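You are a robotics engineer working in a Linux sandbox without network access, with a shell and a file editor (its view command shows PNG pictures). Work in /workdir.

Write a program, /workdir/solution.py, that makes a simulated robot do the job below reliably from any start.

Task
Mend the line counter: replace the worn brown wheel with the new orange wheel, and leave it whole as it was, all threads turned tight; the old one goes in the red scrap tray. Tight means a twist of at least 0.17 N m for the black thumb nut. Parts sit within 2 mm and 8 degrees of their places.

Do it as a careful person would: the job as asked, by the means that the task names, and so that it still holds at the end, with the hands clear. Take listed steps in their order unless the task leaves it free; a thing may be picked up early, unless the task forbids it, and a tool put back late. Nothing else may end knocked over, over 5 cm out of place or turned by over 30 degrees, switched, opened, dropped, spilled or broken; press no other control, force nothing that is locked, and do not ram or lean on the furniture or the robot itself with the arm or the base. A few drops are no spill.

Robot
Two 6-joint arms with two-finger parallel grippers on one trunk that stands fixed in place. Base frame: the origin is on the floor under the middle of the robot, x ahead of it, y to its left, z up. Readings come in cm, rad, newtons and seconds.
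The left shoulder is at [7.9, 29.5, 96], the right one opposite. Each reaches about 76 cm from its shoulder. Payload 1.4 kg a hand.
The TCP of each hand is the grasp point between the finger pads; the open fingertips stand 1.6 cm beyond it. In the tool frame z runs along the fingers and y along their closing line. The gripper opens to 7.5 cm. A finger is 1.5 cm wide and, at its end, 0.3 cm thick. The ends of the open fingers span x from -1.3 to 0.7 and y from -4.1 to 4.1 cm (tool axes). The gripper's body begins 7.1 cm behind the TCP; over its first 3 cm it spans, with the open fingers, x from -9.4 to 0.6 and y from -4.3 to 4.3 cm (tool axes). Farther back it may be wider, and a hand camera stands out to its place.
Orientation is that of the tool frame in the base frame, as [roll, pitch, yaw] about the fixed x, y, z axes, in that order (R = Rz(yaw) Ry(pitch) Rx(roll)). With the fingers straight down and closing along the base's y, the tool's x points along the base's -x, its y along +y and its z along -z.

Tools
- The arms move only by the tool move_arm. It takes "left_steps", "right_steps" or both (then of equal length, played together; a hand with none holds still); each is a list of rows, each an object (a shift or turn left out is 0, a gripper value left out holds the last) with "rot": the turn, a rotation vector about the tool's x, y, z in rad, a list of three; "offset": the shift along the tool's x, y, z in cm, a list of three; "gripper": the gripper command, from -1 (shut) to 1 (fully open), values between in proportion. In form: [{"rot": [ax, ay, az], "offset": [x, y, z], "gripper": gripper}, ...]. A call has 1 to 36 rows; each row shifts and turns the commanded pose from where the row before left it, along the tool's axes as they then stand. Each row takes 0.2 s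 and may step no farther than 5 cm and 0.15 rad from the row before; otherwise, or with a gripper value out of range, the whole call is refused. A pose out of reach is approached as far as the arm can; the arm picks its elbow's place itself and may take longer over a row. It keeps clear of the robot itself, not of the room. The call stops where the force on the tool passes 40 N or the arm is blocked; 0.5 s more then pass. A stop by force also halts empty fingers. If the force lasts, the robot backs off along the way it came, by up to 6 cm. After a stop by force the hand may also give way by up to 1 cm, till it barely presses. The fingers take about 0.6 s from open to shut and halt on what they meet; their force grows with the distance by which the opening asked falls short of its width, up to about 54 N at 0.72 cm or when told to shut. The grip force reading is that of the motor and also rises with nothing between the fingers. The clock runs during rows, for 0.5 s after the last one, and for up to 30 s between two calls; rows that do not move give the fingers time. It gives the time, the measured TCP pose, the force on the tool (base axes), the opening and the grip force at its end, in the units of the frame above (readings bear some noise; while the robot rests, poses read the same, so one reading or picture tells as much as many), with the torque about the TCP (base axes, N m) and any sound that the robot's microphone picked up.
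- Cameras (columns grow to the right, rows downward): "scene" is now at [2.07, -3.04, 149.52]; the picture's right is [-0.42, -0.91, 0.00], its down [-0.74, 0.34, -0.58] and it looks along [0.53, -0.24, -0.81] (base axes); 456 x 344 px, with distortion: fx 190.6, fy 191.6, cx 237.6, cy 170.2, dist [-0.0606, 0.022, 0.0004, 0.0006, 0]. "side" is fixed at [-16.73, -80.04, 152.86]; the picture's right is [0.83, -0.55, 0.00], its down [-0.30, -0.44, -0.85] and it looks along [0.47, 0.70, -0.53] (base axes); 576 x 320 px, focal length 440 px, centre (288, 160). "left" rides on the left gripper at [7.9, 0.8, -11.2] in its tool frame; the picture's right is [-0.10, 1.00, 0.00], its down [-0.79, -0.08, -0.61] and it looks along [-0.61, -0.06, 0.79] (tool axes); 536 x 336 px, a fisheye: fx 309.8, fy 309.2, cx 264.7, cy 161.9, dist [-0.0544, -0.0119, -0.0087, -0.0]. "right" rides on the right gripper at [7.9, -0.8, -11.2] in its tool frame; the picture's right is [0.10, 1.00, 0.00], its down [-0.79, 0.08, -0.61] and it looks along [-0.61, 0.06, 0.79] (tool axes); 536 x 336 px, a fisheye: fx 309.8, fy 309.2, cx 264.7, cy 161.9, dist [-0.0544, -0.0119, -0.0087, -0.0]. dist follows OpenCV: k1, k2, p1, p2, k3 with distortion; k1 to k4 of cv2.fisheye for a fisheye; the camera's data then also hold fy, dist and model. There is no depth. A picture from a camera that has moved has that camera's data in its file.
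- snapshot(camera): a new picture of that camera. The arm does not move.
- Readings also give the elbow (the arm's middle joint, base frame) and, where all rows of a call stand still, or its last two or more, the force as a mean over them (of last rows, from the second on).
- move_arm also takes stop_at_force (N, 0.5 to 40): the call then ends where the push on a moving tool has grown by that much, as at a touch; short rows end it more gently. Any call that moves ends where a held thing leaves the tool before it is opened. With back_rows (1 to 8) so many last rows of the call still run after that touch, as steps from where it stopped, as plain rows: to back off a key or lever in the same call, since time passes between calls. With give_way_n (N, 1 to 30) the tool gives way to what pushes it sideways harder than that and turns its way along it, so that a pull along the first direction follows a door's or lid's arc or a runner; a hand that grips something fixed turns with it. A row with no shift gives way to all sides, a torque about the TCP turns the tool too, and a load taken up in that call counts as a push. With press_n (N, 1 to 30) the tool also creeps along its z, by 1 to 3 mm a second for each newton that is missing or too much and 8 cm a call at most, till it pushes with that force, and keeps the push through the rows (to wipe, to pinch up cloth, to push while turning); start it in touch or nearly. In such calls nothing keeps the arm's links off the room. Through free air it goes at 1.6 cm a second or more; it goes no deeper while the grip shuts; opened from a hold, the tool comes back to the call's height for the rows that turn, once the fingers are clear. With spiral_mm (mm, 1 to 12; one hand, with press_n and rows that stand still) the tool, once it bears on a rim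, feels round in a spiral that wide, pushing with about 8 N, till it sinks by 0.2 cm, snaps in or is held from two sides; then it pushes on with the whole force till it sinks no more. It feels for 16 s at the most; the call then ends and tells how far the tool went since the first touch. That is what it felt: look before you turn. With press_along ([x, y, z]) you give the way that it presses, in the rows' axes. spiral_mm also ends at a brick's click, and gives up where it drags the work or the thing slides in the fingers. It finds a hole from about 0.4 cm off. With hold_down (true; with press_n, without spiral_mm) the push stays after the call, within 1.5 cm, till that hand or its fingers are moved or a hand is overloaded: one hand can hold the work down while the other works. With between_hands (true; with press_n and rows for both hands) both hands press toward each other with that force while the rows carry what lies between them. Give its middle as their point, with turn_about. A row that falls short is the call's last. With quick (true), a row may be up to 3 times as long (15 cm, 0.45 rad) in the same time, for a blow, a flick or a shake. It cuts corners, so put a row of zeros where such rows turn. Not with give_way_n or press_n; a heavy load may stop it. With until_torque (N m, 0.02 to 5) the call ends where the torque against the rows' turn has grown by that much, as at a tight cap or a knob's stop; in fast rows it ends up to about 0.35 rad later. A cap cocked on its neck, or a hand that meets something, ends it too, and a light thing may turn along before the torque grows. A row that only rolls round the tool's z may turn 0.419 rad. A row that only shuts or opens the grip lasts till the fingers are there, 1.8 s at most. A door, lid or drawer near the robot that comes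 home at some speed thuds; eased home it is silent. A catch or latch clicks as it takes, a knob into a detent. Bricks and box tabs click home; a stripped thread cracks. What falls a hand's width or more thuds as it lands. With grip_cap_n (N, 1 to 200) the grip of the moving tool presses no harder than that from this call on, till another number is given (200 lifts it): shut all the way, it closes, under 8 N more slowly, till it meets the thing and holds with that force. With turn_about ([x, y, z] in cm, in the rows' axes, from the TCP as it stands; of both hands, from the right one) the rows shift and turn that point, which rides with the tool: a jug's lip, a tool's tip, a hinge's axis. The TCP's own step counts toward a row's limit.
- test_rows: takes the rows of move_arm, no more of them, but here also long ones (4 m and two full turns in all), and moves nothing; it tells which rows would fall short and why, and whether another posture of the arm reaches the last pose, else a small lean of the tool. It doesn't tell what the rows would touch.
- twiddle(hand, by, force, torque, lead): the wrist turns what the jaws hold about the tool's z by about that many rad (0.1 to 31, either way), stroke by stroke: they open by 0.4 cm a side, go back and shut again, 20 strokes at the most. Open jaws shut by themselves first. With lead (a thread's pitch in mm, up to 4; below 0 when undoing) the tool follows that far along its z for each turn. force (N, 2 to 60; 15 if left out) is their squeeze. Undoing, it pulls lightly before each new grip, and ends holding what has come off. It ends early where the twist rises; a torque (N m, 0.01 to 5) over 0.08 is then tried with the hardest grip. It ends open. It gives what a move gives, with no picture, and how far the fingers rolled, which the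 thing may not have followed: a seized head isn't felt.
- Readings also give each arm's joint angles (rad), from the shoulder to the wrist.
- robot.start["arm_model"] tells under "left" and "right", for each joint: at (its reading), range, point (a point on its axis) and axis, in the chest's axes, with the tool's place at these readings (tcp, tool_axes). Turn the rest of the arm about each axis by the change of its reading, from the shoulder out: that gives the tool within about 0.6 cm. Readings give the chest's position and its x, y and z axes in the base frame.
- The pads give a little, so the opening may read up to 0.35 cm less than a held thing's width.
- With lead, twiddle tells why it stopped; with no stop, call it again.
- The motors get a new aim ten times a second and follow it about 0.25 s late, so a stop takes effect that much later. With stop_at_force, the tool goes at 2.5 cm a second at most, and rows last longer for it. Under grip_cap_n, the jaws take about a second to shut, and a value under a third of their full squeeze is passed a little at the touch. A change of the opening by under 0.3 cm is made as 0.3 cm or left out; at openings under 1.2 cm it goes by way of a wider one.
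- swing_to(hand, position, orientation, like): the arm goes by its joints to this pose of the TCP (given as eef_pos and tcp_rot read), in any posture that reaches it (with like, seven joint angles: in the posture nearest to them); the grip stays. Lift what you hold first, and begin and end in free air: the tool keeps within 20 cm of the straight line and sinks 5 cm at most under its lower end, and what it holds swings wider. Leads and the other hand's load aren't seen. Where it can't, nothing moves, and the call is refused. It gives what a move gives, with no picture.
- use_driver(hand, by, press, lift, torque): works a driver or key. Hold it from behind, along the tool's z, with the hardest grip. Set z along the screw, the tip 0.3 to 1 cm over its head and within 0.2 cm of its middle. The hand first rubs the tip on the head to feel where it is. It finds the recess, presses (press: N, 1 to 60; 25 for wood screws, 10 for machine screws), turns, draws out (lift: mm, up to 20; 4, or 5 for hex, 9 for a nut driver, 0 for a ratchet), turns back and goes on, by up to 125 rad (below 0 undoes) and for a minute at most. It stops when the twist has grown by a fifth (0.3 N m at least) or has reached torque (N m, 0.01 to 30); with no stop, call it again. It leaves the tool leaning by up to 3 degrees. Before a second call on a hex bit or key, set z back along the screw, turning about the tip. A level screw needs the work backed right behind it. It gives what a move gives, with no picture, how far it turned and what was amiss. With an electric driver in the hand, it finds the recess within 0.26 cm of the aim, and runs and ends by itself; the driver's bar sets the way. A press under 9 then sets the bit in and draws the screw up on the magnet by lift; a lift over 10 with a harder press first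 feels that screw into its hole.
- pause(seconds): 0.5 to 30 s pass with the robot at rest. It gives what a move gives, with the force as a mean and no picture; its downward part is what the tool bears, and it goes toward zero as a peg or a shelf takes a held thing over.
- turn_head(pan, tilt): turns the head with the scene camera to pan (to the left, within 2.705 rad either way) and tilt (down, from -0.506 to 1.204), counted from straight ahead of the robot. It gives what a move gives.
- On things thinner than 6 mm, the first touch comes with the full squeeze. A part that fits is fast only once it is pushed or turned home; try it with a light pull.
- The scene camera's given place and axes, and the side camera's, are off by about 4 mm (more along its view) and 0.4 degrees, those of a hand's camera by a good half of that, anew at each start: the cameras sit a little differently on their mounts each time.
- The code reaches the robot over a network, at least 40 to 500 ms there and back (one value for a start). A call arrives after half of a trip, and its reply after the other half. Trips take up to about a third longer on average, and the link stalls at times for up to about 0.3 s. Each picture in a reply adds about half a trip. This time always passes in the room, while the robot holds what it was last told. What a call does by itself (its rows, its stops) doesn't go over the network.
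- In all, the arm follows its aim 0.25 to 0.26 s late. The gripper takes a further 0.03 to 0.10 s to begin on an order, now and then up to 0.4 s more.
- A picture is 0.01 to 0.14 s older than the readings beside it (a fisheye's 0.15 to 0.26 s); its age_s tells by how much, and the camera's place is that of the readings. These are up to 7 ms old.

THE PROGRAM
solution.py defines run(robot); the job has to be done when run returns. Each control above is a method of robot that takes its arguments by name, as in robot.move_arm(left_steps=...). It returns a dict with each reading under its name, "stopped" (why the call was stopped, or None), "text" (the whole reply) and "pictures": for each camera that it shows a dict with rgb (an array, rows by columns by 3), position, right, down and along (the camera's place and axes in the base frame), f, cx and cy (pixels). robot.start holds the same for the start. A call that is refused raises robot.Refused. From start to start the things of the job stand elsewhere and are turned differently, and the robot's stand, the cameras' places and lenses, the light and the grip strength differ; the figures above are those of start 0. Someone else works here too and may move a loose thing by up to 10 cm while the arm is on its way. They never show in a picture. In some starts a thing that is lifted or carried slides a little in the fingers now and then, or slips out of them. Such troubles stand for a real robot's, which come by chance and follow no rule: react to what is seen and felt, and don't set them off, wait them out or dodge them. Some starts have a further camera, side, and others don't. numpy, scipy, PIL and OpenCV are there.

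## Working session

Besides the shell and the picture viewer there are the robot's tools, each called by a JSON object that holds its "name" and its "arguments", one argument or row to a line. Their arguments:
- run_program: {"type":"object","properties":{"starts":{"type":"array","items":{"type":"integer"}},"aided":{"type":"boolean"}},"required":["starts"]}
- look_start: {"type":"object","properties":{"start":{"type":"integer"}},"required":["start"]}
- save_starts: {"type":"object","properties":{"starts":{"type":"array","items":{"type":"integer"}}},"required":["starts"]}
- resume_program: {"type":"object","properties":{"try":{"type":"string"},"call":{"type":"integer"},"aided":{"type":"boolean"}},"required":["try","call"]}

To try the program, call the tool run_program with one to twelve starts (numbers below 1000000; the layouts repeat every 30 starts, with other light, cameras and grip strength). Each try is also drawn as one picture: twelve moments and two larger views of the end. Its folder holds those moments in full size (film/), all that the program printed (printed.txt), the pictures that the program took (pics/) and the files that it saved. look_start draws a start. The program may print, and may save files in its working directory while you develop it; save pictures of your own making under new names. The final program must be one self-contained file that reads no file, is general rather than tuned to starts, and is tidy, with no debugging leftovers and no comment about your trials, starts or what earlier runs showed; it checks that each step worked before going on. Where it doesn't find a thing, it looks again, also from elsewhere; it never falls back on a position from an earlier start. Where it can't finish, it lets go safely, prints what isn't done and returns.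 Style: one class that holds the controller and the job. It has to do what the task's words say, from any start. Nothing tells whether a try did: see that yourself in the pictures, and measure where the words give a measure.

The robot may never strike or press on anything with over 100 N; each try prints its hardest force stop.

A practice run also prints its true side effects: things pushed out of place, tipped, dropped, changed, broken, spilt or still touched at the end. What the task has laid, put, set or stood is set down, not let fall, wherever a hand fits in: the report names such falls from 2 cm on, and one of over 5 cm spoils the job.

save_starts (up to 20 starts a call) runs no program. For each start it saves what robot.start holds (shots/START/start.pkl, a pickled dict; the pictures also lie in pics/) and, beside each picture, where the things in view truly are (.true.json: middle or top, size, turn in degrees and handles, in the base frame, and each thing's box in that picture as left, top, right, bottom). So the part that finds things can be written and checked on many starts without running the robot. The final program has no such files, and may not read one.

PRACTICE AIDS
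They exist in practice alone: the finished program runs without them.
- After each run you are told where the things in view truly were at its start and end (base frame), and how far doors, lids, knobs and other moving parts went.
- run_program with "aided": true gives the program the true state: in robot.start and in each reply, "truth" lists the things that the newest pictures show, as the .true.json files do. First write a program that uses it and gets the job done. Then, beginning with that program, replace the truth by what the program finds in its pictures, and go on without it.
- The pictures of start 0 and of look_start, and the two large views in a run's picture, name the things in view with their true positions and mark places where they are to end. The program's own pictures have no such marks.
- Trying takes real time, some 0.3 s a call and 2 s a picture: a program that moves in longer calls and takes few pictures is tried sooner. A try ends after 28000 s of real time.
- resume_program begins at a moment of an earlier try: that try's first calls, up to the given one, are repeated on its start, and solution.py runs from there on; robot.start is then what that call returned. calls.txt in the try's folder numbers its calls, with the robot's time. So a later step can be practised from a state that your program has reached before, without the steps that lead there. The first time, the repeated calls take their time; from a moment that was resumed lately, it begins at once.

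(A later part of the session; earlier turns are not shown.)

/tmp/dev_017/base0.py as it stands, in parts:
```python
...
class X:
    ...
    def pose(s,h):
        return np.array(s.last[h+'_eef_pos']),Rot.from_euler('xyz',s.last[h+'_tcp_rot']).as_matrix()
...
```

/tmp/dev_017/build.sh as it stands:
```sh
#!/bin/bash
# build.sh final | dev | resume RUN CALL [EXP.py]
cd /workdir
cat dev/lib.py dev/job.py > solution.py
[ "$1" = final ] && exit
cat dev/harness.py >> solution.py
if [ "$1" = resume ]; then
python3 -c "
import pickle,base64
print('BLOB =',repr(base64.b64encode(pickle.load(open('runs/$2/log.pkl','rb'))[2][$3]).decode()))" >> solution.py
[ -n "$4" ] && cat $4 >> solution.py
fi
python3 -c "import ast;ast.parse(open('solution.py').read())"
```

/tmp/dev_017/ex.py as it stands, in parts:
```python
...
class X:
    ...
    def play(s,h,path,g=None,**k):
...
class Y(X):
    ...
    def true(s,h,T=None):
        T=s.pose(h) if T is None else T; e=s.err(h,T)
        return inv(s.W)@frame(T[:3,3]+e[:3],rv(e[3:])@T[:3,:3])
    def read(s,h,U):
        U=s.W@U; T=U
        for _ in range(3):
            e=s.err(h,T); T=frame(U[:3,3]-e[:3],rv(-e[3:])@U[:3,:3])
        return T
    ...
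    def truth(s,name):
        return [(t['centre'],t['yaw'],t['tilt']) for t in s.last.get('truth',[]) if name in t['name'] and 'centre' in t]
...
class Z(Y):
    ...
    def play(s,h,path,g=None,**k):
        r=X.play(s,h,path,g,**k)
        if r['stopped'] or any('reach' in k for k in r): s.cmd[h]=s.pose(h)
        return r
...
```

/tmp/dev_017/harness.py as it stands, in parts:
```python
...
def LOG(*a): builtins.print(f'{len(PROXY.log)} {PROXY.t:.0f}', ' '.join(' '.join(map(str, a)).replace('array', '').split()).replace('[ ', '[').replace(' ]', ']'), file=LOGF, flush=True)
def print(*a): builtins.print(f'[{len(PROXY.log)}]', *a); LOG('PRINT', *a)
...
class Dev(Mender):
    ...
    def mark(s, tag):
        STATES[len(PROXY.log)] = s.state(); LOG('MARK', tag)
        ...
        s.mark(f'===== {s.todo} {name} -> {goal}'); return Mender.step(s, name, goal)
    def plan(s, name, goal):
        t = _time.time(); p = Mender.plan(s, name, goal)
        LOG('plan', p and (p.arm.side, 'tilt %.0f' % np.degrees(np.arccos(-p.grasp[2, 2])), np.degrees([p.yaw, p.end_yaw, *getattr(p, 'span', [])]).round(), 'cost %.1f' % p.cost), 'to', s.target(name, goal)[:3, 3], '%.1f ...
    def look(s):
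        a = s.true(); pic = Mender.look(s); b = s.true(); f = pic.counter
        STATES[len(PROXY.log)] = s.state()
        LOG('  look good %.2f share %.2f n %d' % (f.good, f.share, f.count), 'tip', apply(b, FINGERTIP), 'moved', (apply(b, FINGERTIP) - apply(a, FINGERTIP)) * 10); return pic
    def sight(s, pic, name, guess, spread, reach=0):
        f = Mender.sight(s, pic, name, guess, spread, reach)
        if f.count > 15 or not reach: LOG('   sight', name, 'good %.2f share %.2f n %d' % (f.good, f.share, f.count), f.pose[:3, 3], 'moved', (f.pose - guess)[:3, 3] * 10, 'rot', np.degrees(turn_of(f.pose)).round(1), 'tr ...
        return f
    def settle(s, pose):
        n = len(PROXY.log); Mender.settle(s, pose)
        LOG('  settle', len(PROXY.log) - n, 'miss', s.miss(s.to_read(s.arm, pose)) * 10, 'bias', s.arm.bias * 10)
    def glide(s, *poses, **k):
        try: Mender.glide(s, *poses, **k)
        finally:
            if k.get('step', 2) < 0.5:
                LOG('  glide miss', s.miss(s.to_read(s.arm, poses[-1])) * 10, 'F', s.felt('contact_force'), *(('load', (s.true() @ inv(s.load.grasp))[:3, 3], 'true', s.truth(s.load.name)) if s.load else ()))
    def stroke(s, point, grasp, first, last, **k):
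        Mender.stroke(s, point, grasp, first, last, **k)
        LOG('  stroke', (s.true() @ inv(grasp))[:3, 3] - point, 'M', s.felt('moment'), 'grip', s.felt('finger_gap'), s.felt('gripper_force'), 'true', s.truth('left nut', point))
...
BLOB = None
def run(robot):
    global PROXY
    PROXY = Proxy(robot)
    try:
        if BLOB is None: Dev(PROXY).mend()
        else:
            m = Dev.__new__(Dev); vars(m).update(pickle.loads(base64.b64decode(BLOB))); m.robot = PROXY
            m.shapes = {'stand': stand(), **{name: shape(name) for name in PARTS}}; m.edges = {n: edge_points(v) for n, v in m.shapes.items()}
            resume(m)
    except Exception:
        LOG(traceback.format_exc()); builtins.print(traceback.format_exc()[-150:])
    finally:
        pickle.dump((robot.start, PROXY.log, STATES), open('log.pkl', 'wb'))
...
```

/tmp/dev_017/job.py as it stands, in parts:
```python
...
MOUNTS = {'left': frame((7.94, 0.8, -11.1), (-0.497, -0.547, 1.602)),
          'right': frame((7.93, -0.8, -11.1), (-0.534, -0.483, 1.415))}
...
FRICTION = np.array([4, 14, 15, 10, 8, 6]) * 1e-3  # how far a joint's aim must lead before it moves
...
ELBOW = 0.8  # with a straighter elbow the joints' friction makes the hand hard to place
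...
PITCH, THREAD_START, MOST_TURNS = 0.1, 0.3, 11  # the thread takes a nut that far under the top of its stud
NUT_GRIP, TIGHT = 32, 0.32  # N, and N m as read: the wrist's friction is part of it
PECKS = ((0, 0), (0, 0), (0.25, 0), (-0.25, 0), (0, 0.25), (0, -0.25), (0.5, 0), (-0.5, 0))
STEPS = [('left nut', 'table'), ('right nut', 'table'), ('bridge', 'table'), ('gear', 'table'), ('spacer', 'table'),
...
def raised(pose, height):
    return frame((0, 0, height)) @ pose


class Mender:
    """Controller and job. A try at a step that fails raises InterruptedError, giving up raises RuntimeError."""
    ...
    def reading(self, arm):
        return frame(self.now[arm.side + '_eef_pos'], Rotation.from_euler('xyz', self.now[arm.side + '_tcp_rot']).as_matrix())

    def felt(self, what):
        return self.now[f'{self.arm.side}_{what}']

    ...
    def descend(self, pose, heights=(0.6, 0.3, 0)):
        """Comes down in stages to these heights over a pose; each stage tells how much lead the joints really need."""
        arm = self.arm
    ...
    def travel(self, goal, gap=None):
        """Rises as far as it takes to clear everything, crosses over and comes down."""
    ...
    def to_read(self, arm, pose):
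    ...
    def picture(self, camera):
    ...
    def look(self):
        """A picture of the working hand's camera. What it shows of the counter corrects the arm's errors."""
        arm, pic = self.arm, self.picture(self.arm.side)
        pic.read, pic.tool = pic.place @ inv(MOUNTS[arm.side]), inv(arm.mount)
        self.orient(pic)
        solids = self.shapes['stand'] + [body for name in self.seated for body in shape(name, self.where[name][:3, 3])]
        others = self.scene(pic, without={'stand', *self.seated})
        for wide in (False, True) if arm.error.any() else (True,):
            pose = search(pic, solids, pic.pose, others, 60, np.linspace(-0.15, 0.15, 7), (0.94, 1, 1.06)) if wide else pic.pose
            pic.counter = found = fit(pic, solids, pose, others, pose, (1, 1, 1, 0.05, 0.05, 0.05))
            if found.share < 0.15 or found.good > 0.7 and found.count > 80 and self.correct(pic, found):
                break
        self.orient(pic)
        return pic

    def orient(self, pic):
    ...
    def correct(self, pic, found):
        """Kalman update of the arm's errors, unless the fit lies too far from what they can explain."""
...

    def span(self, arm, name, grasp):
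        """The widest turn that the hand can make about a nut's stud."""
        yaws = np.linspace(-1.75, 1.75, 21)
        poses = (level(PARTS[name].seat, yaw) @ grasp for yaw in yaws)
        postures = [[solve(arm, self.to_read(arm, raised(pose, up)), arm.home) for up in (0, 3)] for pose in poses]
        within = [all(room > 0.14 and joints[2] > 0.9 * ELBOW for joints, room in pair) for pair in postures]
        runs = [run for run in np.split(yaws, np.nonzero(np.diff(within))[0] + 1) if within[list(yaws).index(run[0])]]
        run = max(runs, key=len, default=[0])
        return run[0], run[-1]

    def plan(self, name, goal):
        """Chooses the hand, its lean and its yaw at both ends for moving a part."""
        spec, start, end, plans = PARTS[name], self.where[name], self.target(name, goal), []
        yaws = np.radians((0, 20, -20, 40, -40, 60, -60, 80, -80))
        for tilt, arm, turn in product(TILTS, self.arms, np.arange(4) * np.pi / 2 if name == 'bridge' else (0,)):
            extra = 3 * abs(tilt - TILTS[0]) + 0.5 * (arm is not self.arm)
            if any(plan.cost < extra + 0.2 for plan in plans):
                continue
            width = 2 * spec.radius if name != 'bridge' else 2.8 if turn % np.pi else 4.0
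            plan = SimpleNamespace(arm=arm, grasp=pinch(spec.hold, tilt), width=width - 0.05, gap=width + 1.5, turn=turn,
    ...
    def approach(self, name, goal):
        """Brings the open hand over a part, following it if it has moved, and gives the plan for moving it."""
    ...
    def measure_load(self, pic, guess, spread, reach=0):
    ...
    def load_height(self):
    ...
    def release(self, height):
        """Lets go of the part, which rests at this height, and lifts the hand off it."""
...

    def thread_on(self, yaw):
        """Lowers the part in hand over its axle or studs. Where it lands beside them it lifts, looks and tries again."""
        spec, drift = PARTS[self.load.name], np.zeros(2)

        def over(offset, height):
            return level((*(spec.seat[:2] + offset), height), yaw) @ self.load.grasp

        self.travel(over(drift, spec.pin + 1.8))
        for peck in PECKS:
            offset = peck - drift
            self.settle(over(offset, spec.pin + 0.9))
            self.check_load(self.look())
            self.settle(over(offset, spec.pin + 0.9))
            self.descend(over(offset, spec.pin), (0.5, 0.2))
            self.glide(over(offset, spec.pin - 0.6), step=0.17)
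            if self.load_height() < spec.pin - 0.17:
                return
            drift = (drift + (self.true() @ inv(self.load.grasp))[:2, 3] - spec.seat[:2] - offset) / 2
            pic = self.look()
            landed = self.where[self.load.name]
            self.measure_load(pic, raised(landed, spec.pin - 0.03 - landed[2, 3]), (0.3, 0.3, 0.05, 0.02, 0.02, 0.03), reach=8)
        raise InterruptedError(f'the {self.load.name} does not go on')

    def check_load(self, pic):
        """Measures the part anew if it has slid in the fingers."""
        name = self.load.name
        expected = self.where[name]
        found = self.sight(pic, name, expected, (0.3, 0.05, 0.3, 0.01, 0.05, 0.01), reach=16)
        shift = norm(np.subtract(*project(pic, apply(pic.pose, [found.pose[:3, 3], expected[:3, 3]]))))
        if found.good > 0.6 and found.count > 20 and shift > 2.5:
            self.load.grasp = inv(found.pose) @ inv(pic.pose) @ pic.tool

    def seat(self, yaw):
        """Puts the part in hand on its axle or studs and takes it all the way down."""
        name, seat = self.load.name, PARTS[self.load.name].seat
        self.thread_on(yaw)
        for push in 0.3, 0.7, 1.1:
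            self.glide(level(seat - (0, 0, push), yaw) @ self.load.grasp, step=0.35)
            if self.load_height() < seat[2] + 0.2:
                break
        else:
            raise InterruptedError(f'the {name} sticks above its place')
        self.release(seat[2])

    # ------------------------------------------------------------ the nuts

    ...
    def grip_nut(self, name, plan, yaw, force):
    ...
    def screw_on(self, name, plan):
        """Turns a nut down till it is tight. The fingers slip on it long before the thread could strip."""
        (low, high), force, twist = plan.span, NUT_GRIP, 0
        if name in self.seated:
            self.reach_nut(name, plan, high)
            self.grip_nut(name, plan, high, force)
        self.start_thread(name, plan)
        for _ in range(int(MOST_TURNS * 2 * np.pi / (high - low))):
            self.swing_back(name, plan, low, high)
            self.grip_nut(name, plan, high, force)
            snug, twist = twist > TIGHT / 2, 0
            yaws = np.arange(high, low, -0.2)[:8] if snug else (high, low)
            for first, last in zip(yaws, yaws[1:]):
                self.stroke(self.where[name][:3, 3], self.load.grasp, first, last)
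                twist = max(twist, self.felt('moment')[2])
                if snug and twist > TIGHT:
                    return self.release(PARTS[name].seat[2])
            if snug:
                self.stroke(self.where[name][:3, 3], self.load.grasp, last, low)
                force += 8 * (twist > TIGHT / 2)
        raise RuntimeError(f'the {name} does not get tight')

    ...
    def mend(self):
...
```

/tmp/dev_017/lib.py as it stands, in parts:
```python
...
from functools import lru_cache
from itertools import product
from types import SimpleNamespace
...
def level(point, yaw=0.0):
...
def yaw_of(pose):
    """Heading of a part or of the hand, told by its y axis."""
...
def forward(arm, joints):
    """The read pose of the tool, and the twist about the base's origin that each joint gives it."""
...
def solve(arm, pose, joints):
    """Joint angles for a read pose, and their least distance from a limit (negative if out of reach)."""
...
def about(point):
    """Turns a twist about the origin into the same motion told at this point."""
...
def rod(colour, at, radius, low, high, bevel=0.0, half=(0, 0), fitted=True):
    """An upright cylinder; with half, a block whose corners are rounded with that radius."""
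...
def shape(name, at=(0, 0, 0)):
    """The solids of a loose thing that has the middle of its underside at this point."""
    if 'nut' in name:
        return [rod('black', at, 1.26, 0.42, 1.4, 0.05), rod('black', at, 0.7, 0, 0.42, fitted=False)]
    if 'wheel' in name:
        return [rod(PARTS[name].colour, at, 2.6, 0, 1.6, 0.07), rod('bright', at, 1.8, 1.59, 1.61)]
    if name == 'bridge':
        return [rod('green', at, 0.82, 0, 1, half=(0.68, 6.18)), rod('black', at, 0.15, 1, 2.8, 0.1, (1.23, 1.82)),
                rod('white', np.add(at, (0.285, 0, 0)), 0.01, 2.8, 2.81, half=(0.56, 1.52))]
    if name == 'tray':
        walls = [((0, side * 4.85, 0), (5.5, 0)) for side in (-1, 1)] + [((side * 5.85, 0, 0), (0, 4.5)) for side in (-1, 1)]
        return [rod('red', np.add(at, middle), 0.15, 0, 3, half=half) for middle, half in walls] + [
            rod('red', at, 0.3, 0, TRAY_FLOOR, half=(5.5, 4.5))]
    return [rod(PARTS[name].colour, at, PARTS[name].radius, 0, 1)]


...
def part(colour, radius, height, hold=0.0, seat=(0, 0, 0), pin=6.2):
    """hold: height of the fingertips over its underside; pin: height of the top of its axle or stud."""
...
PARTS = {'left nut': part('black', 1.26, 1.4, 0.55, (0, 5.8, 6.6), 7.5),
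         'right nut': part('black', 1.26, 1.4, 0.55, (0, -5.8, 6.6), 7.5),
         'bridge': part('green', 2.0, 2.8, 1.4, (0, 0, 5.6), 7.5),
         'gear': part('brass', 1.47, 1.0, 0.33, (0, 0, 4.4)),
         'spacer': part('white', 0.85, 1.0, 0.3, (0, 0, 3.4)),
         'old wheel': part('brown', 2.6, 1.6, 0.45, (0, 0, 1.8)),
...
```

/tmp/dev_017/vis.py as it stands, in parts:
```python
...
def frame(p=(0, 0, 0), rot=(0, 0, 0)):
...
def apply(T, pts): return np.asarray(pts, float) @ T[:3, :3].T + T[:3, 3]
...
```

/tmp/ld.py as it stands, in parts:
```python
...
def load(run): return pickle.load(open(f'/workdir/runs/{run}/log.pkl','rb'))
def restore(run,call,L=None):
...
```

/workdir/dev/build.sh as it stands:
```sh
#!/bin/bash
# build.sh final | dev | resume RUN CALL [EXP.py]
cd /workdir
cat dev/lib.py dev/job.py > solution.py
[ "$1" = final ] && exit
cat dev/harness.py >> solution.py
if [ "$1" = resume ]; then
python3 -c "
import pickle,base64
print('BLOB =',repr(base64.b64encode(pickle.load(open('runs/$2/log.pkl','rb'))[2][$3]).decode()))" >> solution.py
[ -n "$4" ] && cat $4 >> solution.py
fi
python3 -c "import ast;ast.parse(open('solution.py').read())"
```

```bash
cd /workdir && cat > /tmp/ins.sh <<'E'
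#!/bin/bash
# landings per insertion
for r in "$@"; do echo "== $r"; awk '/MARK/{if($0~/seat/){on=1;printf "\n%s %s:",$6,$7}else on=0} on&&/glide miss/&&/load/{n++; l=$0; sub(/.*load /,"",l); sub(/true \(\(/,"",l); sub(/\), .*/,"",l); if(n%3==0)printf " | %s",l} on&&/settle/{n=0} /PRINT/{printf " !!%s",$0}' runs/$r/dbg.txt | cut -c1-420; echo; done
E
chmod +x /tmp/ins.sh; /tmp/ins.sh 017_start2 017_start9 017_start16 017_start6
```

```text
== 017_start2

new wheel: | [-0.33 0.1 6.12] [-0.3, 0.1, 6.2] | [-0.19 0.02 6.08] [-0.3, 0. , 6.2] | [0.32 -0.03 6.06] [0.3, 0. , 6.2] | [-0.3 0.1 6.1] [-0.4, 0.1, 6.2] | [-0.08 0.2 6.09] [-0.2, 0.3, 6.2] | [0.1 -0.2 6.03] [0. , -0.2, 6.1] | [0.65 -0.15 6.11] [0.6, -0.1, 6.2] | [-0.63 0.12 6.08] [-0.7, 0.1, 6.2] !!337 583 PRINT Trying again: the new wheel does not go on. | [-0.19 0.03 6.1] [-0.3, 0. , 6.2] | [0.04 -0.05 5.93] [0. ,
spacer ->: | [-0.17 0.02 5.58] [0. , 0. , 5.6]
gear ->: | [-0.13 -0.03 5.77] [0. , 0. , 5.8]
bridge ->: | [-0.01 0.04 6.88] [0. , 0. , 6.9]
left nut: | [0.03 5.74 7.29] [0.1, 5.6, 7.5]
right nut: | [-0.03 -5.82 7.17] [0. , -5.8, 7.2]

== 017_start9

new wheel: | [-0.26 -0.05 6.07] [-0.4, -0.1, 6.2] | [0.02 0.02 5.75] [0. , 0. , 5.8]
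spacer ->: | [-0.05 0. 5.88] [0. , 0. , 5.9]
gear ->: | [-0.17 0.01 5.73] [0. , 0. , 5.7]
bridge ->: | [-0.09 0.09 7.07] [0. , -0.1, 7.1]
left nut: | [0.01 5.81 7.19] [0. , 5.8, 7.2] !!459 845 PRINT Trying again: the left nut is not seen at its place.
right nut: | [-0.06 -5.79 7.22] [0. , -5.8, 7.2]

== 017_start16

new wheel: | [-0.18 0.03 6.05] [-0.3, 0.1, 6.2] | [0.02 0.04 5.62] [0. , 0. , 5.7]
spacer ->: | [-0.13 -0.01 5.63] [0. , 0. , 5.7]
gear ->: | [-0.05 0.05 5.74] [0. , 0. , 5.8]
bridge ->: | [-0.05 -0.01 6.49] [0. , 0. , 6.5]
left nut: | [-0.01 5.83 7.08] [0. , 5.8, 7.2]
right nut: | [0.02 -5.83 7.12] [0. , -5.8, 7.2]

== 017_start6

new wheel: | [-0.24 0.07 6.09] [-0.35, 0.07, 6.2] | [-0.25 0.06 6.06] [-0.35, 0.07, 6.2] | [0.18 -0.08 5.91] [0.14, -0. , 6.] | [0.16 0.06 5.67] [0.07, 0.07, 6.] !!349 680 PRINT Trying again: the new wheel sticks above its place. | [-0.28 0.02 6.04] [-0.35, 0.07, 6.2] | [0.06 -0.01 5.59] [-0.07, 0.07, 5.7]
spacer ->: | [-0.11 0.03 5.65] [-0.07, 0.07, 5.7]
gear ->: | [-0.21 0.02 5.69] [-0.07, 0.07, 5.6]
bridge ->: | [-0.06 0.09 7.36] [0.07, 0.21, 7.4] | [-0.14 0.03 6.86] [-0. , -0. , 6.9]
left nut: | [-0.05 5.71 7.34] [-0.14, 5.66, 7.5] | [-0.05 5.79 7.18] [-0. , 5.8, 7.2]
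right nut: | [-0.06 -5.77 7.12] [-0. , -5.8, 7.2]
```

```bash
cd /workdir && sed -n '/===== 10/,/===== 11/p' runs/017_start9/dbg.txt | sed 's/ rot \[[^]]*\]//; s/ share [0-9.]*//; s/ F \[[^]]*\]//' | cut -c1-125 | awk 'NR>8' | grep -v "grip [34]\." | awk '!/stroke/ || ++n<4 || n>10' | head -70
```

```text
375 675 look good 0.84 n 259 tip [-13.77 14.59 0.62] moved [-0.18 -0.02 -0.07]
375 675 sight left nut good 1.00 n 41 [-13.69 14.59 0.03] moved [0.36 0.07 0.08] true (([-13.6, 14.4, 0.]), -129.0, 0)
379 687 settle 2 miss [-0.24 -0.33 -0.49] bias [1.28 0.3 0.84]
380 687 look good 0.93 n 245 tip [0.25 5.6 9.06] moved [2.04 -1.63 0.01]
380 687 sight left nut good 1.00 n 39 [0.24 5.61 8.49] moved [0.22 -0.49 0.24] true (([0.2, 5.6, 8.4]), -29.0, 1)
384 698 settle 4 miss [-0.28 0.64 -0.13] bias [1.71 0.86 3.47]
385 700 glide miss [0.65 1.22 1.27] load [-0.07 5.67 7.88] true (([-0.1, 5.6, 7.8]), -29.0, 1)
386 701 glide miss [-0.52 -0.25 0.36] load [0.05 5.82 7.66] true (([0.1, 5.7, 7.7]), -29.0, 0)
387 703 glide miss [-0.04 -0.13 -2.94] load [0.01 5.81 7.19] true (([0. , 5.8, 7.2]), -27.0, 0)
388 706 stroke [-0.24 -0.08 0.32] M [0.36, -0.3, 0.05] grip 2.34 58.0 true (([0. , 5.8, 7.2]), 163.0, 0)
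389 708 glide miss [2.32 1.12 6.9] load [-0.25 5.69 7.32] true (([0. , 5.8, 7.2]), 163.0, 0)
394 719 stroke [-0.14 -0.11 -0.05] M [-0.01, -0.03, 0.07] grip 2.37 28.6 true (([0. , 5.8, 7.1]), -8.0, 0)
399 729 stroke [-0.11 -0.15 0.] M [0.0, -0.09, 0.05] grip 2.37 27.6 true (([0. , 5.8, 7.1]), -178.0, 0)
439 810 stroke [-0.16 -0.18 -0.03] M [0.16, -0.25, 0.09] grip 2.37 29.4 true (([0. , 5.8, 6.7]), -103.0, 0)
444 821 stroke [-0.06 -0.26 0.] M [0.05, -0.23, 0.02] grip 2.37 28.4 true (([0. , 5.8, 6.6]), 87.0, 0)
449 831 stroke [-0.24 -0.07 0.08] M [0.08, -0.06, 0.26] grip 2.37 28.9 true (([0. , 5.8, 6.6]), -40.0, 0)
454 839 stroke [-0.06 0.2 0.09] M [0.0, 0.02, 0.25] grip 2.4 28.5 true (([0. , 5.8, 6.6]), -40.0, 0)
455 840 stroke [-0.05 0.36 0.08] M [-0.12, 0.18, 0.38] grip 2.37 27.3 true (([0. , 5.8, 6.6]), -40.0, 0)
459 845 look good 0.99 n 157 tip [0.27 6.34 11.66] moved [0. 0. 0.]
459 845 sight left nut good 0.98 n 55 [0.01 5.82 6.84] moved [0.06 0.21 2.37] true (([0. , 5.8, 6.6]), -40.0, 0)
459 845 sight left nut good 0.96 n 55 [0.01 5.81 6.86] moved [0.06 0.08 -3.43] true (([0. , 5.8, 6.6]), -40.0, 0)
459 845 PRINT Trying again: the left nut is not seen at its place.
461 848 plan ('right', 'tilt 20', ([0., 0., -70., 100.]), 'cost 0.8') to [0. 5.8 6.6] 4.4s
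463 857 look good 0.97 n 354 tip [0.1 6.26 10.93] moved [0.07 -0.98 -0.66]
463 857 sight left nut good 1.00 n 57 [-0.01 5.82 6.58] moved [-0.05 0.21 -0.19] true (([0. , 5.8, 6.6]), -40.0, 0)
465 861 look good 0.95 n 400 tip [0.21 6.17 10.52] moved [0.76 3.22 -0.38]
467 869 look good 0.97 n 228 tip [0.29 5.92 10.67] moved [0.97 -0.85 0.64]
470 876 settle 3 miss [0.12 -0.46 0.69] bias [1.41 -0.29 3.73]
471 878 glide miss [1.72 0.58 0.21]
472 880 glide miss [-0.65 -1.23 -1.2]
473 881 glide miss [1.09 -0.53 0.92]
475 886 stroke [-0.38 -0.15 0.29] M [0.05, 0.06, 0.21] grip 2.37 29.3 true (([0. , 5.8, 6.6]), -41.0, 0)
476 888 glide miss [3.7 1.91 7.23] load [-0.38 5.6 6.68] true (([0. , 5.8, 6.6]), -41.0, 0)
481 899 stroke [-0.33 0.11 0.1] M [0.08, -0.03, 0.19] grip 2.37 34.1 true (([0. , 5.8, 6.6]), -41.0, 0)
486 907 stroke [-0.02 0.03 0.09] M [0.04, 0.06, 0.28] grip 2.4 28.8 true (([0. , 5.8, 6.6]), -41.0, 0)
487 908 stroke [-0.03 0.16 0.08] M [0.0, -0.06, 0.36] grip 2.37 28.0 true (([0. , 5.8, 6.6]), -41.0, 0)
491 912 look good 0.99 n 176 tip [-0.09 5.8 11.48] moved [-0.06 -0.93 -1.05]
491 912 sight left nut good 0.98 n 55 [-0.02 5.8 6.61] moved [-0.18 0.01 0.13] true (([0. , 5.8, 6.6]), -41.0, 0)
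491 912 MARK ===== 11 right nut -> seat
```

```bash
cd /workdir && for r in 017_start2 017_start9 017_start16 017_start6; do echo == $r; sed -n '/===== 10/,$p' runs/$r/dbg.txt | awk '/MARK/{printf "\n"} /glide miss.*load/{if(!seen){a=$(NF-1)}} /stroke/&&/grip 2\./{if(!seen){printf "start %s ",a; seen=1}; match($0,/M \[[^]]*\]/); split(substr($0,RSTART+3,RLENGTH-4),m,","); if(m[3]>0.14)printf "(%s %s%s)",m[3],$(NF-1),""} /MARK/{seen=0}'; echo; done
cat > /tmp/e1.py <<'E'
def resume(m):
    for a in m.arms: a.band=FRICTION
    name='left nut'; plan=m.plan(name,'table'); point=PARTS[name].seat.copy()
    m.glide(level(point+(0,0,3),-0.3)@plan.grasp,gap=plan.gap); m.settle(level(point+(0,0,1),-0.3)@plan.grasp); m.descend(level(point,-0.3)@plan.grasp)
    m.play([],rest=3,gap=0,grip_cap_n=200); g=inv(level(point,-0.3))@m.true()
    for yaws in np.arange(-0.3,0.7,0.07), np.arange(0.68,-0.85,-0.05):
        for a,b in zip(yaws,yaws[1:]):
            Mender.stroke(m,point,g,a,b); M=np.array(m.felt('moment')); 
            LOG('yaw %.0f nut %s Mz %.2f Mtool %.2f'%(np.degrees(yaw_of(m.true())),m.truth(name)[1],M[2],-M@m.reading(m.arm)[:3,2]))
E
dev/build.sh resume 013_start16 9 /tmp/e1.py
```

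```text
== 017_start2

start 43.0, ( 0.4 31.0,)( 0.35 31.0,)
start -4.0, ( 0.29 -29.0,)( 0.26 -29.0,)( 0.3 -29.0,)( 0.4 -29.0,)
== 017_start9

start -27.0, ( 0.26 -40.0,)( 0.25 -40.0,)( 0.38 -40.0,)( 0.21 -41.0,)( 0.19 -41.0,)( 0.28 -41.0,)( 0.36 -41.0,)
start 90.0, ( 0.15 -93.0,)( 0.22 85.0,)( 0.32 77.0,)( 0.45 71.0,)
== 017_start16

start -33.0, ( 0.26 -44.0,)( 0.31 -44.0,)( 0.4 -45.0,)
start -50.0, ( 0.44 -76.0,)( 0.31 -76.0,)( 0.44 -76.0,)
== 017_start6

start 19.0, ( 0.38 5.0,)( 0.29 5.0,)( 0.38 5.0,)
start -43.0, ( 0.34 -69.0,)( 0.46 -69.0,)
```

{"name": "resume_program", "arguments": {
  "try": "013_start16",
  "call": 9,
  "aided": true
}}

```text
start 16: the program ran to its end; ended at 77 s after 53 calls; force stops 0; side effects: counter nut0 is still touched; picture: runs/018_start16/film.png
truly, at the start (base frame, cm): new orange wheel middle [39.9, 1.1, 74.8], turned -147.0 degrees; brass counter gear middle [51.5, 4.5, 78.9], turned -90.0 degrees; dial bridge middle [51.5, 4.5, 81.0], turned -90.0 degrees; black thumb nut middle [51.5, 10.3, 81.3], turned -90.0 degrees; black thumb nut middle [51.5, -1.3, 81.3], turned -90.0 degrees; worn brown wheel middle [51.5, 4.5, 76.6], turned -90.0 degrees; scrap tray top [45.3, -12.7, 74.4], turned -104.0 degrees; red scrap tray middle [45.3, -12.7, 75.5], turned -104.0 degrees
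truly, at the end (base frame, cm): new orange wheel middle [39.9, 1.1, 74.8], turned -147.0 degrees; brass counter gear middle [51.5, 4.5, 78.9], turned -90.0 degrees; dial bridge middle [51.5, 4.5, 81.0], turned -90.0 degrees; black thumb nut middle [51.5, 10.3, 81.3], turned -112.0 degrees; black thumb nut middle [51.5, -1.3, 81.3], turned -90.0 degrees; worn brown wheel middle [51.5, 4.5, 76.6], turned -90.0 degrees; scrap tray top [45.3, -12.7, 74.4], turned -104.0 degrees; leaflet middle [70.2, 2.9, 87.3], turned -88.0 degrees; red scrap tray middle [45.3, -12.7, 75.5], turned -104.0 degrees
```

```bash
cd /workdir && grep " yaw " runs/018_start16/dbg.txt | awk '{printf "%s/%s:%s,%s  ",$4,$6,$8,$10} END{print ""}' | fold -w 200
```

```text
-14/-87.0:-0.24,-0.23  -11/-84.0:-0.17,-0.20  -6/-80.0:-0.17,-0.13  -2/-75.0:-0.14,-0.21  2/-71.0:-0.06,0.00  6/-67.0:-0.07,-0.01  10/-63.0:-0.09,-0.05  14/-59.0:-0.09,-0.06  18/-55.0:-0.06,-0.05  23/
-51.0:-0.08,-0.06  26/-47.0:-0.08,-0.06  30/-43.0:-0.08,-0.07  34/-39.0:-0.09,-0.10  39/-34.0:-0.04,0.09  36/-37.0:0.07,0.03  34/-40.0:0.06,0.13  31/-43.0:0.06,0.04  28/-45.0:0.06,0.13  25/-48.0:0.07,
0.16  22/-51.0:0.09,0.07  20/-54.0:0.09,0.13  16/-58.0:0.10,0.03  14/-60.0:0.08,0.10  11/-63.0:0.10,0.11  8/-66.0:0.09,0.04  5/-69.0:0.05,0.05  2/-72.0:0.04,0.06  -0/-74.0:0.11,0.13  -3/-77.0:0.10,0.1
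1  -6/-80.0:0.18,0.16  -9/-83.0:0.20,0.12  -12/-85.0:0.24,0.13  -14/-88.0:0.25,0.19  -17/-91.0:0.25,0.21  -20/-93.0:0.30,0.21  -23/-96.0:0.33,0.29  -25/-99.0:0.33,0.27  -28/-101.0:0.37,0.34  -30/-104.
0:0.38,0.24  -33/-106.0:0.43,0.36  -35/-108.0:0.50,0.47  -38/-111.0:0.58,0.55  -41/-112.0:0.53,0.47  -44/-112.0:0.48,0.44  
```

```bash
cd /workdir && ls -ld --time-style=full-iso runs/01[5-8]* | awk '{print $7,$9}'; du -sh runs; df -h . | tail -1; cat > /tmp/t7.py <<'E'
exec(open('/tmp/ld.py').read())
start,log,states=load('017_start2')
print(sum(l[0]=='snapshot' for l in log))
m=restore('017_start2',270,(start,log,states)); a=m.arm
def rd(c):
    r=log[c-1][2]; return frame(r['left_eef_pos'],Rotation.from_euler('xyz',r['left_tcp_rot']).as_matrix())
for c0,cs in (270,(271,272,273)),(279,(280,281,282)),(295,(296,297,298,299)),(304,(305,306,307,308,309)):
    a=restore('017_start2',c0,(start,log,states)).arm; cmd=a.command; q0=a.joints; print('band',FRICTION*1e3)
    for c in cs:
        for r in log[c-1][1]['left_steps']: cmd=cmd@frame(r.get('offset',(0,0,0)),r.get('rot',(0,0,0)))
        qc=solve(a,cmd,q0)[0]; q=solve(a,rd(c),q0)[0]
        print(c,'cmd',((qc-q0)*1e3).round(1),'act',((q-q0)*1e3).round(1),'diff',((qc-q)*1e3).round(1))
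J=about(rd(270)[:3,3])@forward(a,q0)[1]; print(J[:3]/100)
E
python3 /tmp/t7.py
```

```text
06:27:15.942101331 runs/015_start16
06:26:43.294102797 runs/015_start2
06:29:22.470095648 runs/015_start6
06:17:37.410127312 runs/015_start9
06:37:27.786073853 runs/016_start9
07:22:10.617953370 runs/017_start16
07:24:23.813947389 runs/017_start2
07:36:52.121913783 runs/017_start6
07:20:53.709956824 runs/017_start9
07:43:31.817895833 runs/018_start16
1.6G	runs
/dev/vda        252G  3.1G   79G   4% /
74
band [ 4. 14. 15. 10.  8.  6.]
271 cmd [  0.9   1.2 -27.5  22.8   1.5  -0.3] act [ -0.5   7.9 -22.8  26.2  -1.8  -5.5] diff [ 1.4 -6.7 -4.7 -3.3  3.2  5.2]
272 cmd [ 2.  22.9 -6.3 -0.8  0.6  0.8] act [ 2.8 15.8 -9.7  7.  -0.2 -4.8] diff [-0.7  7.1  3.4 -7.8  0.8  5.7]
273 cmd [  2.3  18.5  13.1 -22.9  -0.6   1.1] act [ 1.8 15.8  0.2 -4.2 -0.7 -5.1] diff [  0.5   2.6  12.9 -18.6   0.1   6.3]
band [ 4. 14. 15. 10.  8.  6.]
280 cmd [ -3.8   1.  -26.3  24.1   0.5  -0.6] act [ -1.1   9.7 -22.8  24.5  -1.3  -6.2] diff [-2.6 -8.7 -3.5 -0.4  1.8  5.6]
281 cmd [-4.3 20.1 -1.8 -0.8 -1.7 -1.6] act [-1.1 12.  -3.7  8.3 -2.3 -6.8] diff [-3.3  8.1  1.9 -9.1  0.6  5.2]
282 cmd [ -4.1  20.   12.3 -22.9  -2.6  -1.3] act [-0.7 13.6  1.4 -6.5 -3.  -6.5] diff [ -3.4   6.4  10.9 -16.4   0.4   5.2]
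band [ 4. 14. 15. 10.  8.  6.]
296 cmd [ -1.5  -0.8 -18.9  18.1  -0.1  -1.6] act [ -1.5   8.2 -13.   16.4  -1.4  -9.4] diff [-0.  -9.  -6.   1.7  1.3  7.8]
297 cmd [ -0.1  -0.2 -24.8  23.7   0.5  -0.3] act [ -0.1   8.5 -19.5  24.    0.9  -4.3] diff [-0.  -8.7 -5.3 -0.2 -0.4  4.1]
298 cmd [ 1.1 20.6 -4.1  1.4 -0.6  1. ] act [-0.4  9.4 -7.   7.5 -2.9 -6.2] diff [ 1.5 11.1  2.9 -6.1  2.3  7.2]
299 cmd [  1.5  22.8  13.6 -20.8  -1.8   1.3] act [  0.8  17.4   7.4 -10.2  -0.4  -5. ] diff [  0.7   5.4   6.2 -10.5  -1.4   6.3]
band [ 4. 14. 15. 10.  8.  6.]
305 cmd [ -4.4  -0.3 -22.5  21.4   0.5  -0.7] act [ -0.9   7.1 -15.3  22.    0.8  -9.3] diff [-3.4 -7.4 -7.2 -0.6 -0.3  8.7]
306 cmd [ -5.7   2.  -27.7  24.1  -0.1  -1.9] act [ -4.    7.6 -25.6  26.2  -4.4 -10.7] diff [-1.7 -5.6 -2.1 -2.2  4.4  8.8]
307 cmd [ -6.1   0.7 -20.1  17.6  -0.2  -2.3] act [ -4.4   8.  -18.7  19.2  -3.7 -10.9] diff [-1.8 -7.3 -1.3 -1.6  3.4  8.6]
308 cmd [-4.9 20.3  3.7 -6.7 -2.2 -1.8] act [ -4.8  11.   -5.8   4.6  -5.6 -11.1] diff [ -0.1   9.3   9.5 -11.4   3.3   9.3]
309 cmd [ -4.   21.7  19.8 -28.9  -2.7  -1.6] act [ -4.   15.1  14.5 -20.4  -7.  -12.3] diff [-0.   6.7  5.3 -8.5  4.3 10.7]Traceback (most recent call last):
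  File "/tmp/t7.py", line 13, in <module>
    J=about(rd(270)[:3,3])@forward(a,q0)[1]; print(J[:3]/100)
            ~~^^^^^
  File "/tmp/t7.py", line 6, in rd
    r=log[c-1][2]; return frame(r['left_eef_pos'],Rotation.from_euler('xyz',r['left_tcp_rot']).as_matrix())
                                ~^^^^^^^^^^^^^^^^
KeyError: 'left_eef_pos'
```

```bash
cd /workdir && sed -n '/===== 6/,/===== 7/p' runs/017_start6/dbg.txt | grep -E "load|PRINT|STOP" | cut -c1-150 | sed -n 7,18p; echo; for r in 017_start2 017_start9 017_start16 017_start6; do grep -E "glide miss.*load" runs/$r/dbg.txt | awk '{match($0,/F \[[^]]*\]/); f=substr($0,RSTART+3,RLENGTH-4); split(f,a,","); if(a[3]>8||a[1]>7||a[1]<-7)print}' | cut -c1-130; done
cat > /tmp/t8.py <<'E'
exec(open('/tmp/ld.py').read())
TRUE={'left nut':'nut','right nut':'nut','bridge':'bridge','gear':'gear','spacer':'spacer','old wheel':'brown','new wheel':'orange'}
res={}
for run in '017_start2','017_start9','017_start16':
    L=load(run); start,log,states=L
    b=[t for t in start['truth'] if 'bridge' in t['name']][0]; W=level((*b['centre'][:2],74),np.radians(b['yaw']+90))
    for c in sorted(states):
        if c<1 or log[c-1][0]!='snapshot': continue
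        d=pickle.loads(states[c])
        if not d['load'] or norm(d['where'][d['load'].name][:2,3])>7: continue
        m=restore(run,c,L); name=m.load.name; pic=m.picture(m.arm.side); pic.read,pic.tool=pic.place@inv(MOUNTS[m.arm.side]),inv(m.arm.mount); m.orient(pic)
        ts=[apply(inv(W),t['centre'])-(0,0,PARTS[name].height/2) for t in log[c-1][2]['truth'] if TRUE[name] in t['name']]
        if not ts: continue
        t=min(ts,key=lambda t:norm(t-m.where[name][:3,3])); g=m.where[name].copy(); g[:3,3]=t
        f=m.sight(pic,name,g,(1,1,1,0.005,0.005,0.005)); e=f.pose[:3,3]-t; eye=inv(pic.pose)[:3,3]; v=(t-eye)/norm(t-eye)
        if f.good>0.7: res.setdefault(TRUE[name],[]).append(np.r_[e*10,(e@v)/norm(t-eye)*100,(m.where[name][:3,3]-t)*10])
for k,v in res.items(): print(k,len(v),np.mean(v,0),np.std(v,0))
E
python3 /tmp/t8.py
```

```text
344 669 glide miss [-0.09 -0.14 -0.28] F [0.8, 1.0, 1.4] load [0.51 -0.06 6.71] true (([0.42, -0. , 6.8]), 27.0, 1)
345 671 glide miss [1.58 1.92 2.14] F [-0.1, 1.0, 1.2] load [0.24 -0.09 6.17] true (([0.14, -0. , 6.3]), 27.0, 1)
346 673 glide miss [2.05 2.29 -3.29] F [1.9, 1.7, 3.0] load [0.18 -0.08 5.91] true (([0.14, -0. , 6.]), 27.0, 1)
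347 677 glide miss [-0.61 -1.8 -42.3] F [-3.8, -3.3, 15.2] load [0.19 0.12 5.73] true (([0.07, 0.07, 6.]), 27.0, 1)
348 678 glide miss [-0.73 -1.46 -46.01] F [-3.7, -3.6, 16.3] load [0.18 0.09 5.7] true (([0.07, 0.07, 6.]), 27.0, 1)
349 680 glide miss [-0.84 -1.13 -49.71] F [-5.1, -5.0, 18.2] load [0.16 0.06 5.67] true (([0.07, 0.07, 6.]), 27.0, 1)
349 680 PRINT Trying again: the new wheel sticks above its place.
354 691 glide miss [4.71 -0.71 -4.02] F [-1.8, -0.7, 3.3] load [-16.28 -11.61 -0.11] true (([-16.26, -11.46, -0.]), 27.0, 1)
377 739 glide miss [0.48 0.65 0.73] F [-1.0, -1.4, 0.7] load [-0.09 -0.02 6.6] true (([-0.21, 0.07, 6.8]), 28.0, 1)
378 741 glide miss [2.5 1.4 2.92] F [2.4, 1.6, 1.6] load [-0.29 0.07 6.09] true (([-0.35, 0.07, 6.2]), 28.0, 1)
379 743 glide miss [2.08 1.76 -4.61] F [2.2, 1.8, 5.9] load [-0.28 0.02 6.04] true (([-0.35, 0.07, 6.2]), 28.0, 1)
385 753 glide miss [2.03 0.94 4.28] F [-2.2, -1.3, -0.3] load [-0.08 0.06 6.25] true (([-0.14, 0.14, 6.3]), 28.0, 1)

342 593 glide miss [2.52 1.33 -5.65] F [-3.3, 0.4, 9.0] load [-9.87 17.46 0.04] true (([-9.9, 17.2, -0.]), 121.0, 1)
476 888 glide miss [3.7 1.91 7.23] F [-9.9, -6.4, -9.8] load [-0.38 5.6 6.68] true (([0. , 5.8, 6.6]), -41.0, 0)
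240 410 glide miss [2.71 -3.39 -8.08] F [-2.3, 1.2, 9.7] load [-17.47 4.33 0.31] true (([-17.2, 4.3, 0.3]), -90.0, 1)
518 938 glide miss [1.73 2.28 7.5] F [-7.5, 2.0, -6.3] load [-0.18 -6. 7.25] true (([0. , -5.8, 7.2]), -162.0, 0)
347 677 glide miss [-0.61 -1.8 -42.3] F [-3.8, -3.3, 15.2] load [0.19 0.12 5.73] true (([0.07, 0.07, 6.]), 27.0, 1)
348 678 glide miss [-0.73 -1.46 -46.01] F [-3.7, -3.6, 16.3] load [0.18 0.09 5.7] true (([0.07, 0.07, 6.]), 27.0, 1)
349 680 glide miss [-0.84 -1.13 -49.71] F [-5.1, -5.0, 18.2] load [0.16 0.06 5.67] true (([0.07, 0.07, 6.]), 27.0, 1)
bridge 6 [0.07 0.2  0.07 0.   0.32 0.02 0.12] [0.12 0.21 0.22 0.13 0.17 0.43 0.32]
gear 6 [-1.01  0.2   0.83 -0.84 -0.18  0.35  0.13] [1.9  0.32 2.03 1.75 0.87 0.62 0.64]
spacer 3 [-1.65 -0.06  1.25 -1.35 -0.63  0.24  0.39] [0.86 0.49 0.49 0.64 0.65 0.45 0.52]
brown 3 [ 1.7   0.21 -0.96  1.27  0.19 -0.15 -0.58] [0.49 0.15 0.19 0.31 0.16 0.42 0.3 ]
orange 25 [ 1.26  0.07 -0.72  0.95  1.12  0.08 -0.62] [0.35 0.25 0.21 0.23 0.4  0.26 0.25]
nut 6 [ 0.74  1.42 -0.91  1.28  0.27  0.6  -0.09] [0.92 0.93 0.88 0.82 0.32 0.85 0.92]
```

```bash
cd /workdir && python3 - <<'E'
def rep(a,b):
    global s
    assert a in s,a
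    s=s.replace(a,b)
def between(a,b): return s[s.index(a):s.index(b)]
p='dev/lib.py'; s=open(p).read()
rep("rod(PARTS[name].colour, at, 2.6, 0, 1.6, 0.07), rod('bright', at, 1.8, 1.59, 1.61)","rod(PARTS[name].colour, at, 2.575, 0, 1.6, 0.07), rod('bright', at, 1.785, 1.59, 1.61)")
rep("rod('black', at, 1.26, 0.42, 1.4, 0.05)","rod('black', at, 1.25, 0.42, 1.4, 0.05)")
rep("part('white', 0.85,","part('white', 0.86,")
open(p,'w').write(s)
p='dev/job.py'; s=open(p).read()
rep("if found.share < 0.15 or found.good > 0.7 and found.count > 80 and self.correct(pic, found):","if found.good > 0.7 and found.count > 80 and self.correct(pic, found) or found.share < 0.15:")
rep("PECKS = ((0, 0), (0, 0), (0.25, 0), (-0.25, 0), (0, 0.25), (0, -0.25), (0.5, 0), (-0.5, 0))","PECKS = [(0, 0)] * 4 + [(0.15, 0), (-0.15, 0), (0, 0.15), (0, -0.15), (0.3, 0), (-0.3, 0)]")
rep("NUT_GRIP, TIGHT = 32, 0.32","NUT_GRIP, TIGHT = 34, 0.33")
rep(between("    def thread_on(self","    def check_load("),'''    def thread_on(self, yaw):
        """Lowers the part in hand over its axle or studs. Where it lands beside them it lifts, looks and tries again."""
        spec, drifts = PARTS[self.load.name], []
        depth = THREAD_START - 0.15 if 'nut' in self.load.name else 0.55

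        def over(offset, height):
            return level((*(spec.seat[:2] + offset), spec.pin + height), yaw) @ self.load.grasp

        self.travel(over(0, 1.8))
        for peck in PECKS:
            offset = peck - np.mean(drifts or [(0, 0)], axis=0)
            self.settle(over(offset, 0.9))
            self.check_load(self.look())
            self.settle(over(offset, 0.9))
            self.descend(over(offset, 0), (0.5, 0.2))
            self.glide(over(offset, -0.6), step=0.17)
            drifts.append((self.true() @ inv(self.load.grasp))[:2, 3] - spec.seat[:2] - offset)
            if spec.pin - depth < self.load_height() < spec.pin - 0.13:
                self.glide(over(offset - drifts[-1], -1.3), step=0.17)
            if self.load_height() < spec.pin - depth:
                return
            pic = self.look()
            landed = self.where[self.load.name]
            self.measure_load(pic, raised(landed, spec.pin - 0.05 - landed[2, 3]), (0.3, 0.3, 0.1, 0.02, 0.02, 0.03), reach=8)
        raise InterruptedError(f'the {self.load.name} does not go on')

''')
rep("self.glide(over(offset - drifts[-1], -1.3), step=0.17)","self.glide(over(-drifts[-1], -1.3), step=0.17)")
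rep(between("        self.thread_on(yaw)\n","        self.release(seat[2])"),'''        self.thread_on(yaw)
        for _ in range(6):
            height = self.load_height()
            self.glide(level((*seat[:2], max(height - 2, seat[2] - 0.4 if height > seat[2] + 0.8 else seat[2] - 1)), yaw)
                       @ self.load.grasp, step=0.35)
            if self.load_height() < seat[2] + 0.2:
                break
        else:
            raise InterruptedError(f'the {name} sticks above its place')
''')
rep(between("    def span(self","    def plan("),'''    def span(self, arm, name, grasp):
        """The widest turn that the hand can make about a nut's stud."""
        middle = frame(PARTS[name].seat) @ grasp
        grasp, ends = grasp @ inv(self.counter @ middle) @ self.to_read(arm, middle), []
        for way in -1, 1:
            end, joints = 0.0, arm.home
            for yaw in way * np.linspace(0, 1.75, 11):
                for up in 3, 0:
                    joints, room = solve(arm, self.counter @ level(PARTS[name].seat + (0, 0, up), yaw) @ grasp, joints)
                    if room < 0.14 or joints[2] < 0.9 * ELBOW:
                        break
                else:
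                    end = yaw
                    continue
                break
            ends.append(end)
        return ends

''')
rep(between("    def span(self","    def plan("),'''    def span(self, arm, name, grasp):
        """The widest turn that the hand can make about a nut's stud."""
        def within(yaw):
            poses = (self.counter @ level(seat + (0, 0, up), yaw) @ grasp @ correction for up in (0, 3))
            return all(room > 0.14 and joints[2] > 0.9 * ELBOW for joints, room in (solve(arm, pose, start) for pose in poses))

        seat = PARTS[name].seat
        read = self.to_read(arm, frame(seat) @ grasp)
        correction, start = inv(self.counter @ frame(seat) @ grasp) @ read, solve(arm, read, arm.home)[0]
        return [way * max(takewhile(lambda yaw: within(way * yaw), np.linspace(0, 1.75, 11)), default=0) for way in (-1, 1)]

''')
rep("""                    return self.release(PARTS[name].seat[2])
""","""                    self.release(PARTS[name].seat[2])
                    return self.glide(level(PARTS[name].seat + (0, 0, 4)) @ plan.grasp, rest=3)
""")
open(p,'w').write(s)
p='dev/lib.py'; s=open(p).read()
rep("from itertools import product","from itertools import product, takewhile")
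open(p,'w').write(s)
p='dev/harness.py'; s=open(p).read()
rep("        if BLOB is None: Dev(PROXY).mend()\n","        if BLOB is None:\n            m = Dev(PROXY); m.mend(); m.mark('END')\n            if GAUGE: gauge(m)\n")
s+='''
GAUGE = False
def gauge(m):
    for name in 'left nut', 'right nut':
        plan = m.approach(name, 'seat'); a = max(plan.span[0], -0.5); point = m.where[name][:3, 3]
        m.glide(level(point + (0, 0, 3), a) @ plan.grasp); m.settle(level(point + (0, 0, 1.1), a) @ plan.grasp); m.descend(level(point, a) @ plan.grasp)
        m.grip_nut(name, plan, a, 200); y0 = m.truth(name)[1]; out = []
        for yaws in a + np.linspace(0, 0.95, 4), a + np.arange(0.95, -0.1, -0.06):
            for p, q in zip(yaws, yaws[1:]):
                Mender.stroke(m, point, m.load.grasp, p, q); out.append('%d:%.2f' % ((m.truth(name)[1] - y0 + 180) % 360 - 180, m.felt('moment')[2]))
        LOG('GAUGE', name, *out[3:]); m.release(point[2])
'''
open(p,'w').write(s)
E
python3 /tmp/t6.py; sed -i 's/^GAUGE = False/GAUGE = True/' dev/harness.py; dev/build.sh dev
```

```text
old wheel ('right', np.float64(40.0), array([0., 0.]), np.float64(3.4450148629611412)) 2.3738582134246826
new wheel ('right', np.float64(25.0), array([0., 0.]), np.float64(0.26179938779914946)) 0.31028294563293457
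spacer ('right', np.float64(25.0), array([0., 0.]), np.float64(1.087548121732683)) 1.4141056537628174
gear ('right', np.float64(25.0), array([0., 0.]), np.float64(0.26179938779914946)) 0.42528223991394043
bridge ('right', np.float64(25.0), array([-0.15,  0.  ]), np.float64(0.26444476502403924)) 0.17778348922729492
left nut ('left', np.float64(15.0), array([   0.  ,    0.  , -100.27,   30.08]), np.float64(2.6070203708985966)) 1.9490575790405273
right nut ('right', np.float64(30.0), array([  0.  ,   0.  , -60.16,  40.11]), np.float64(3.6396568593539773)) 2.905425548553467
```

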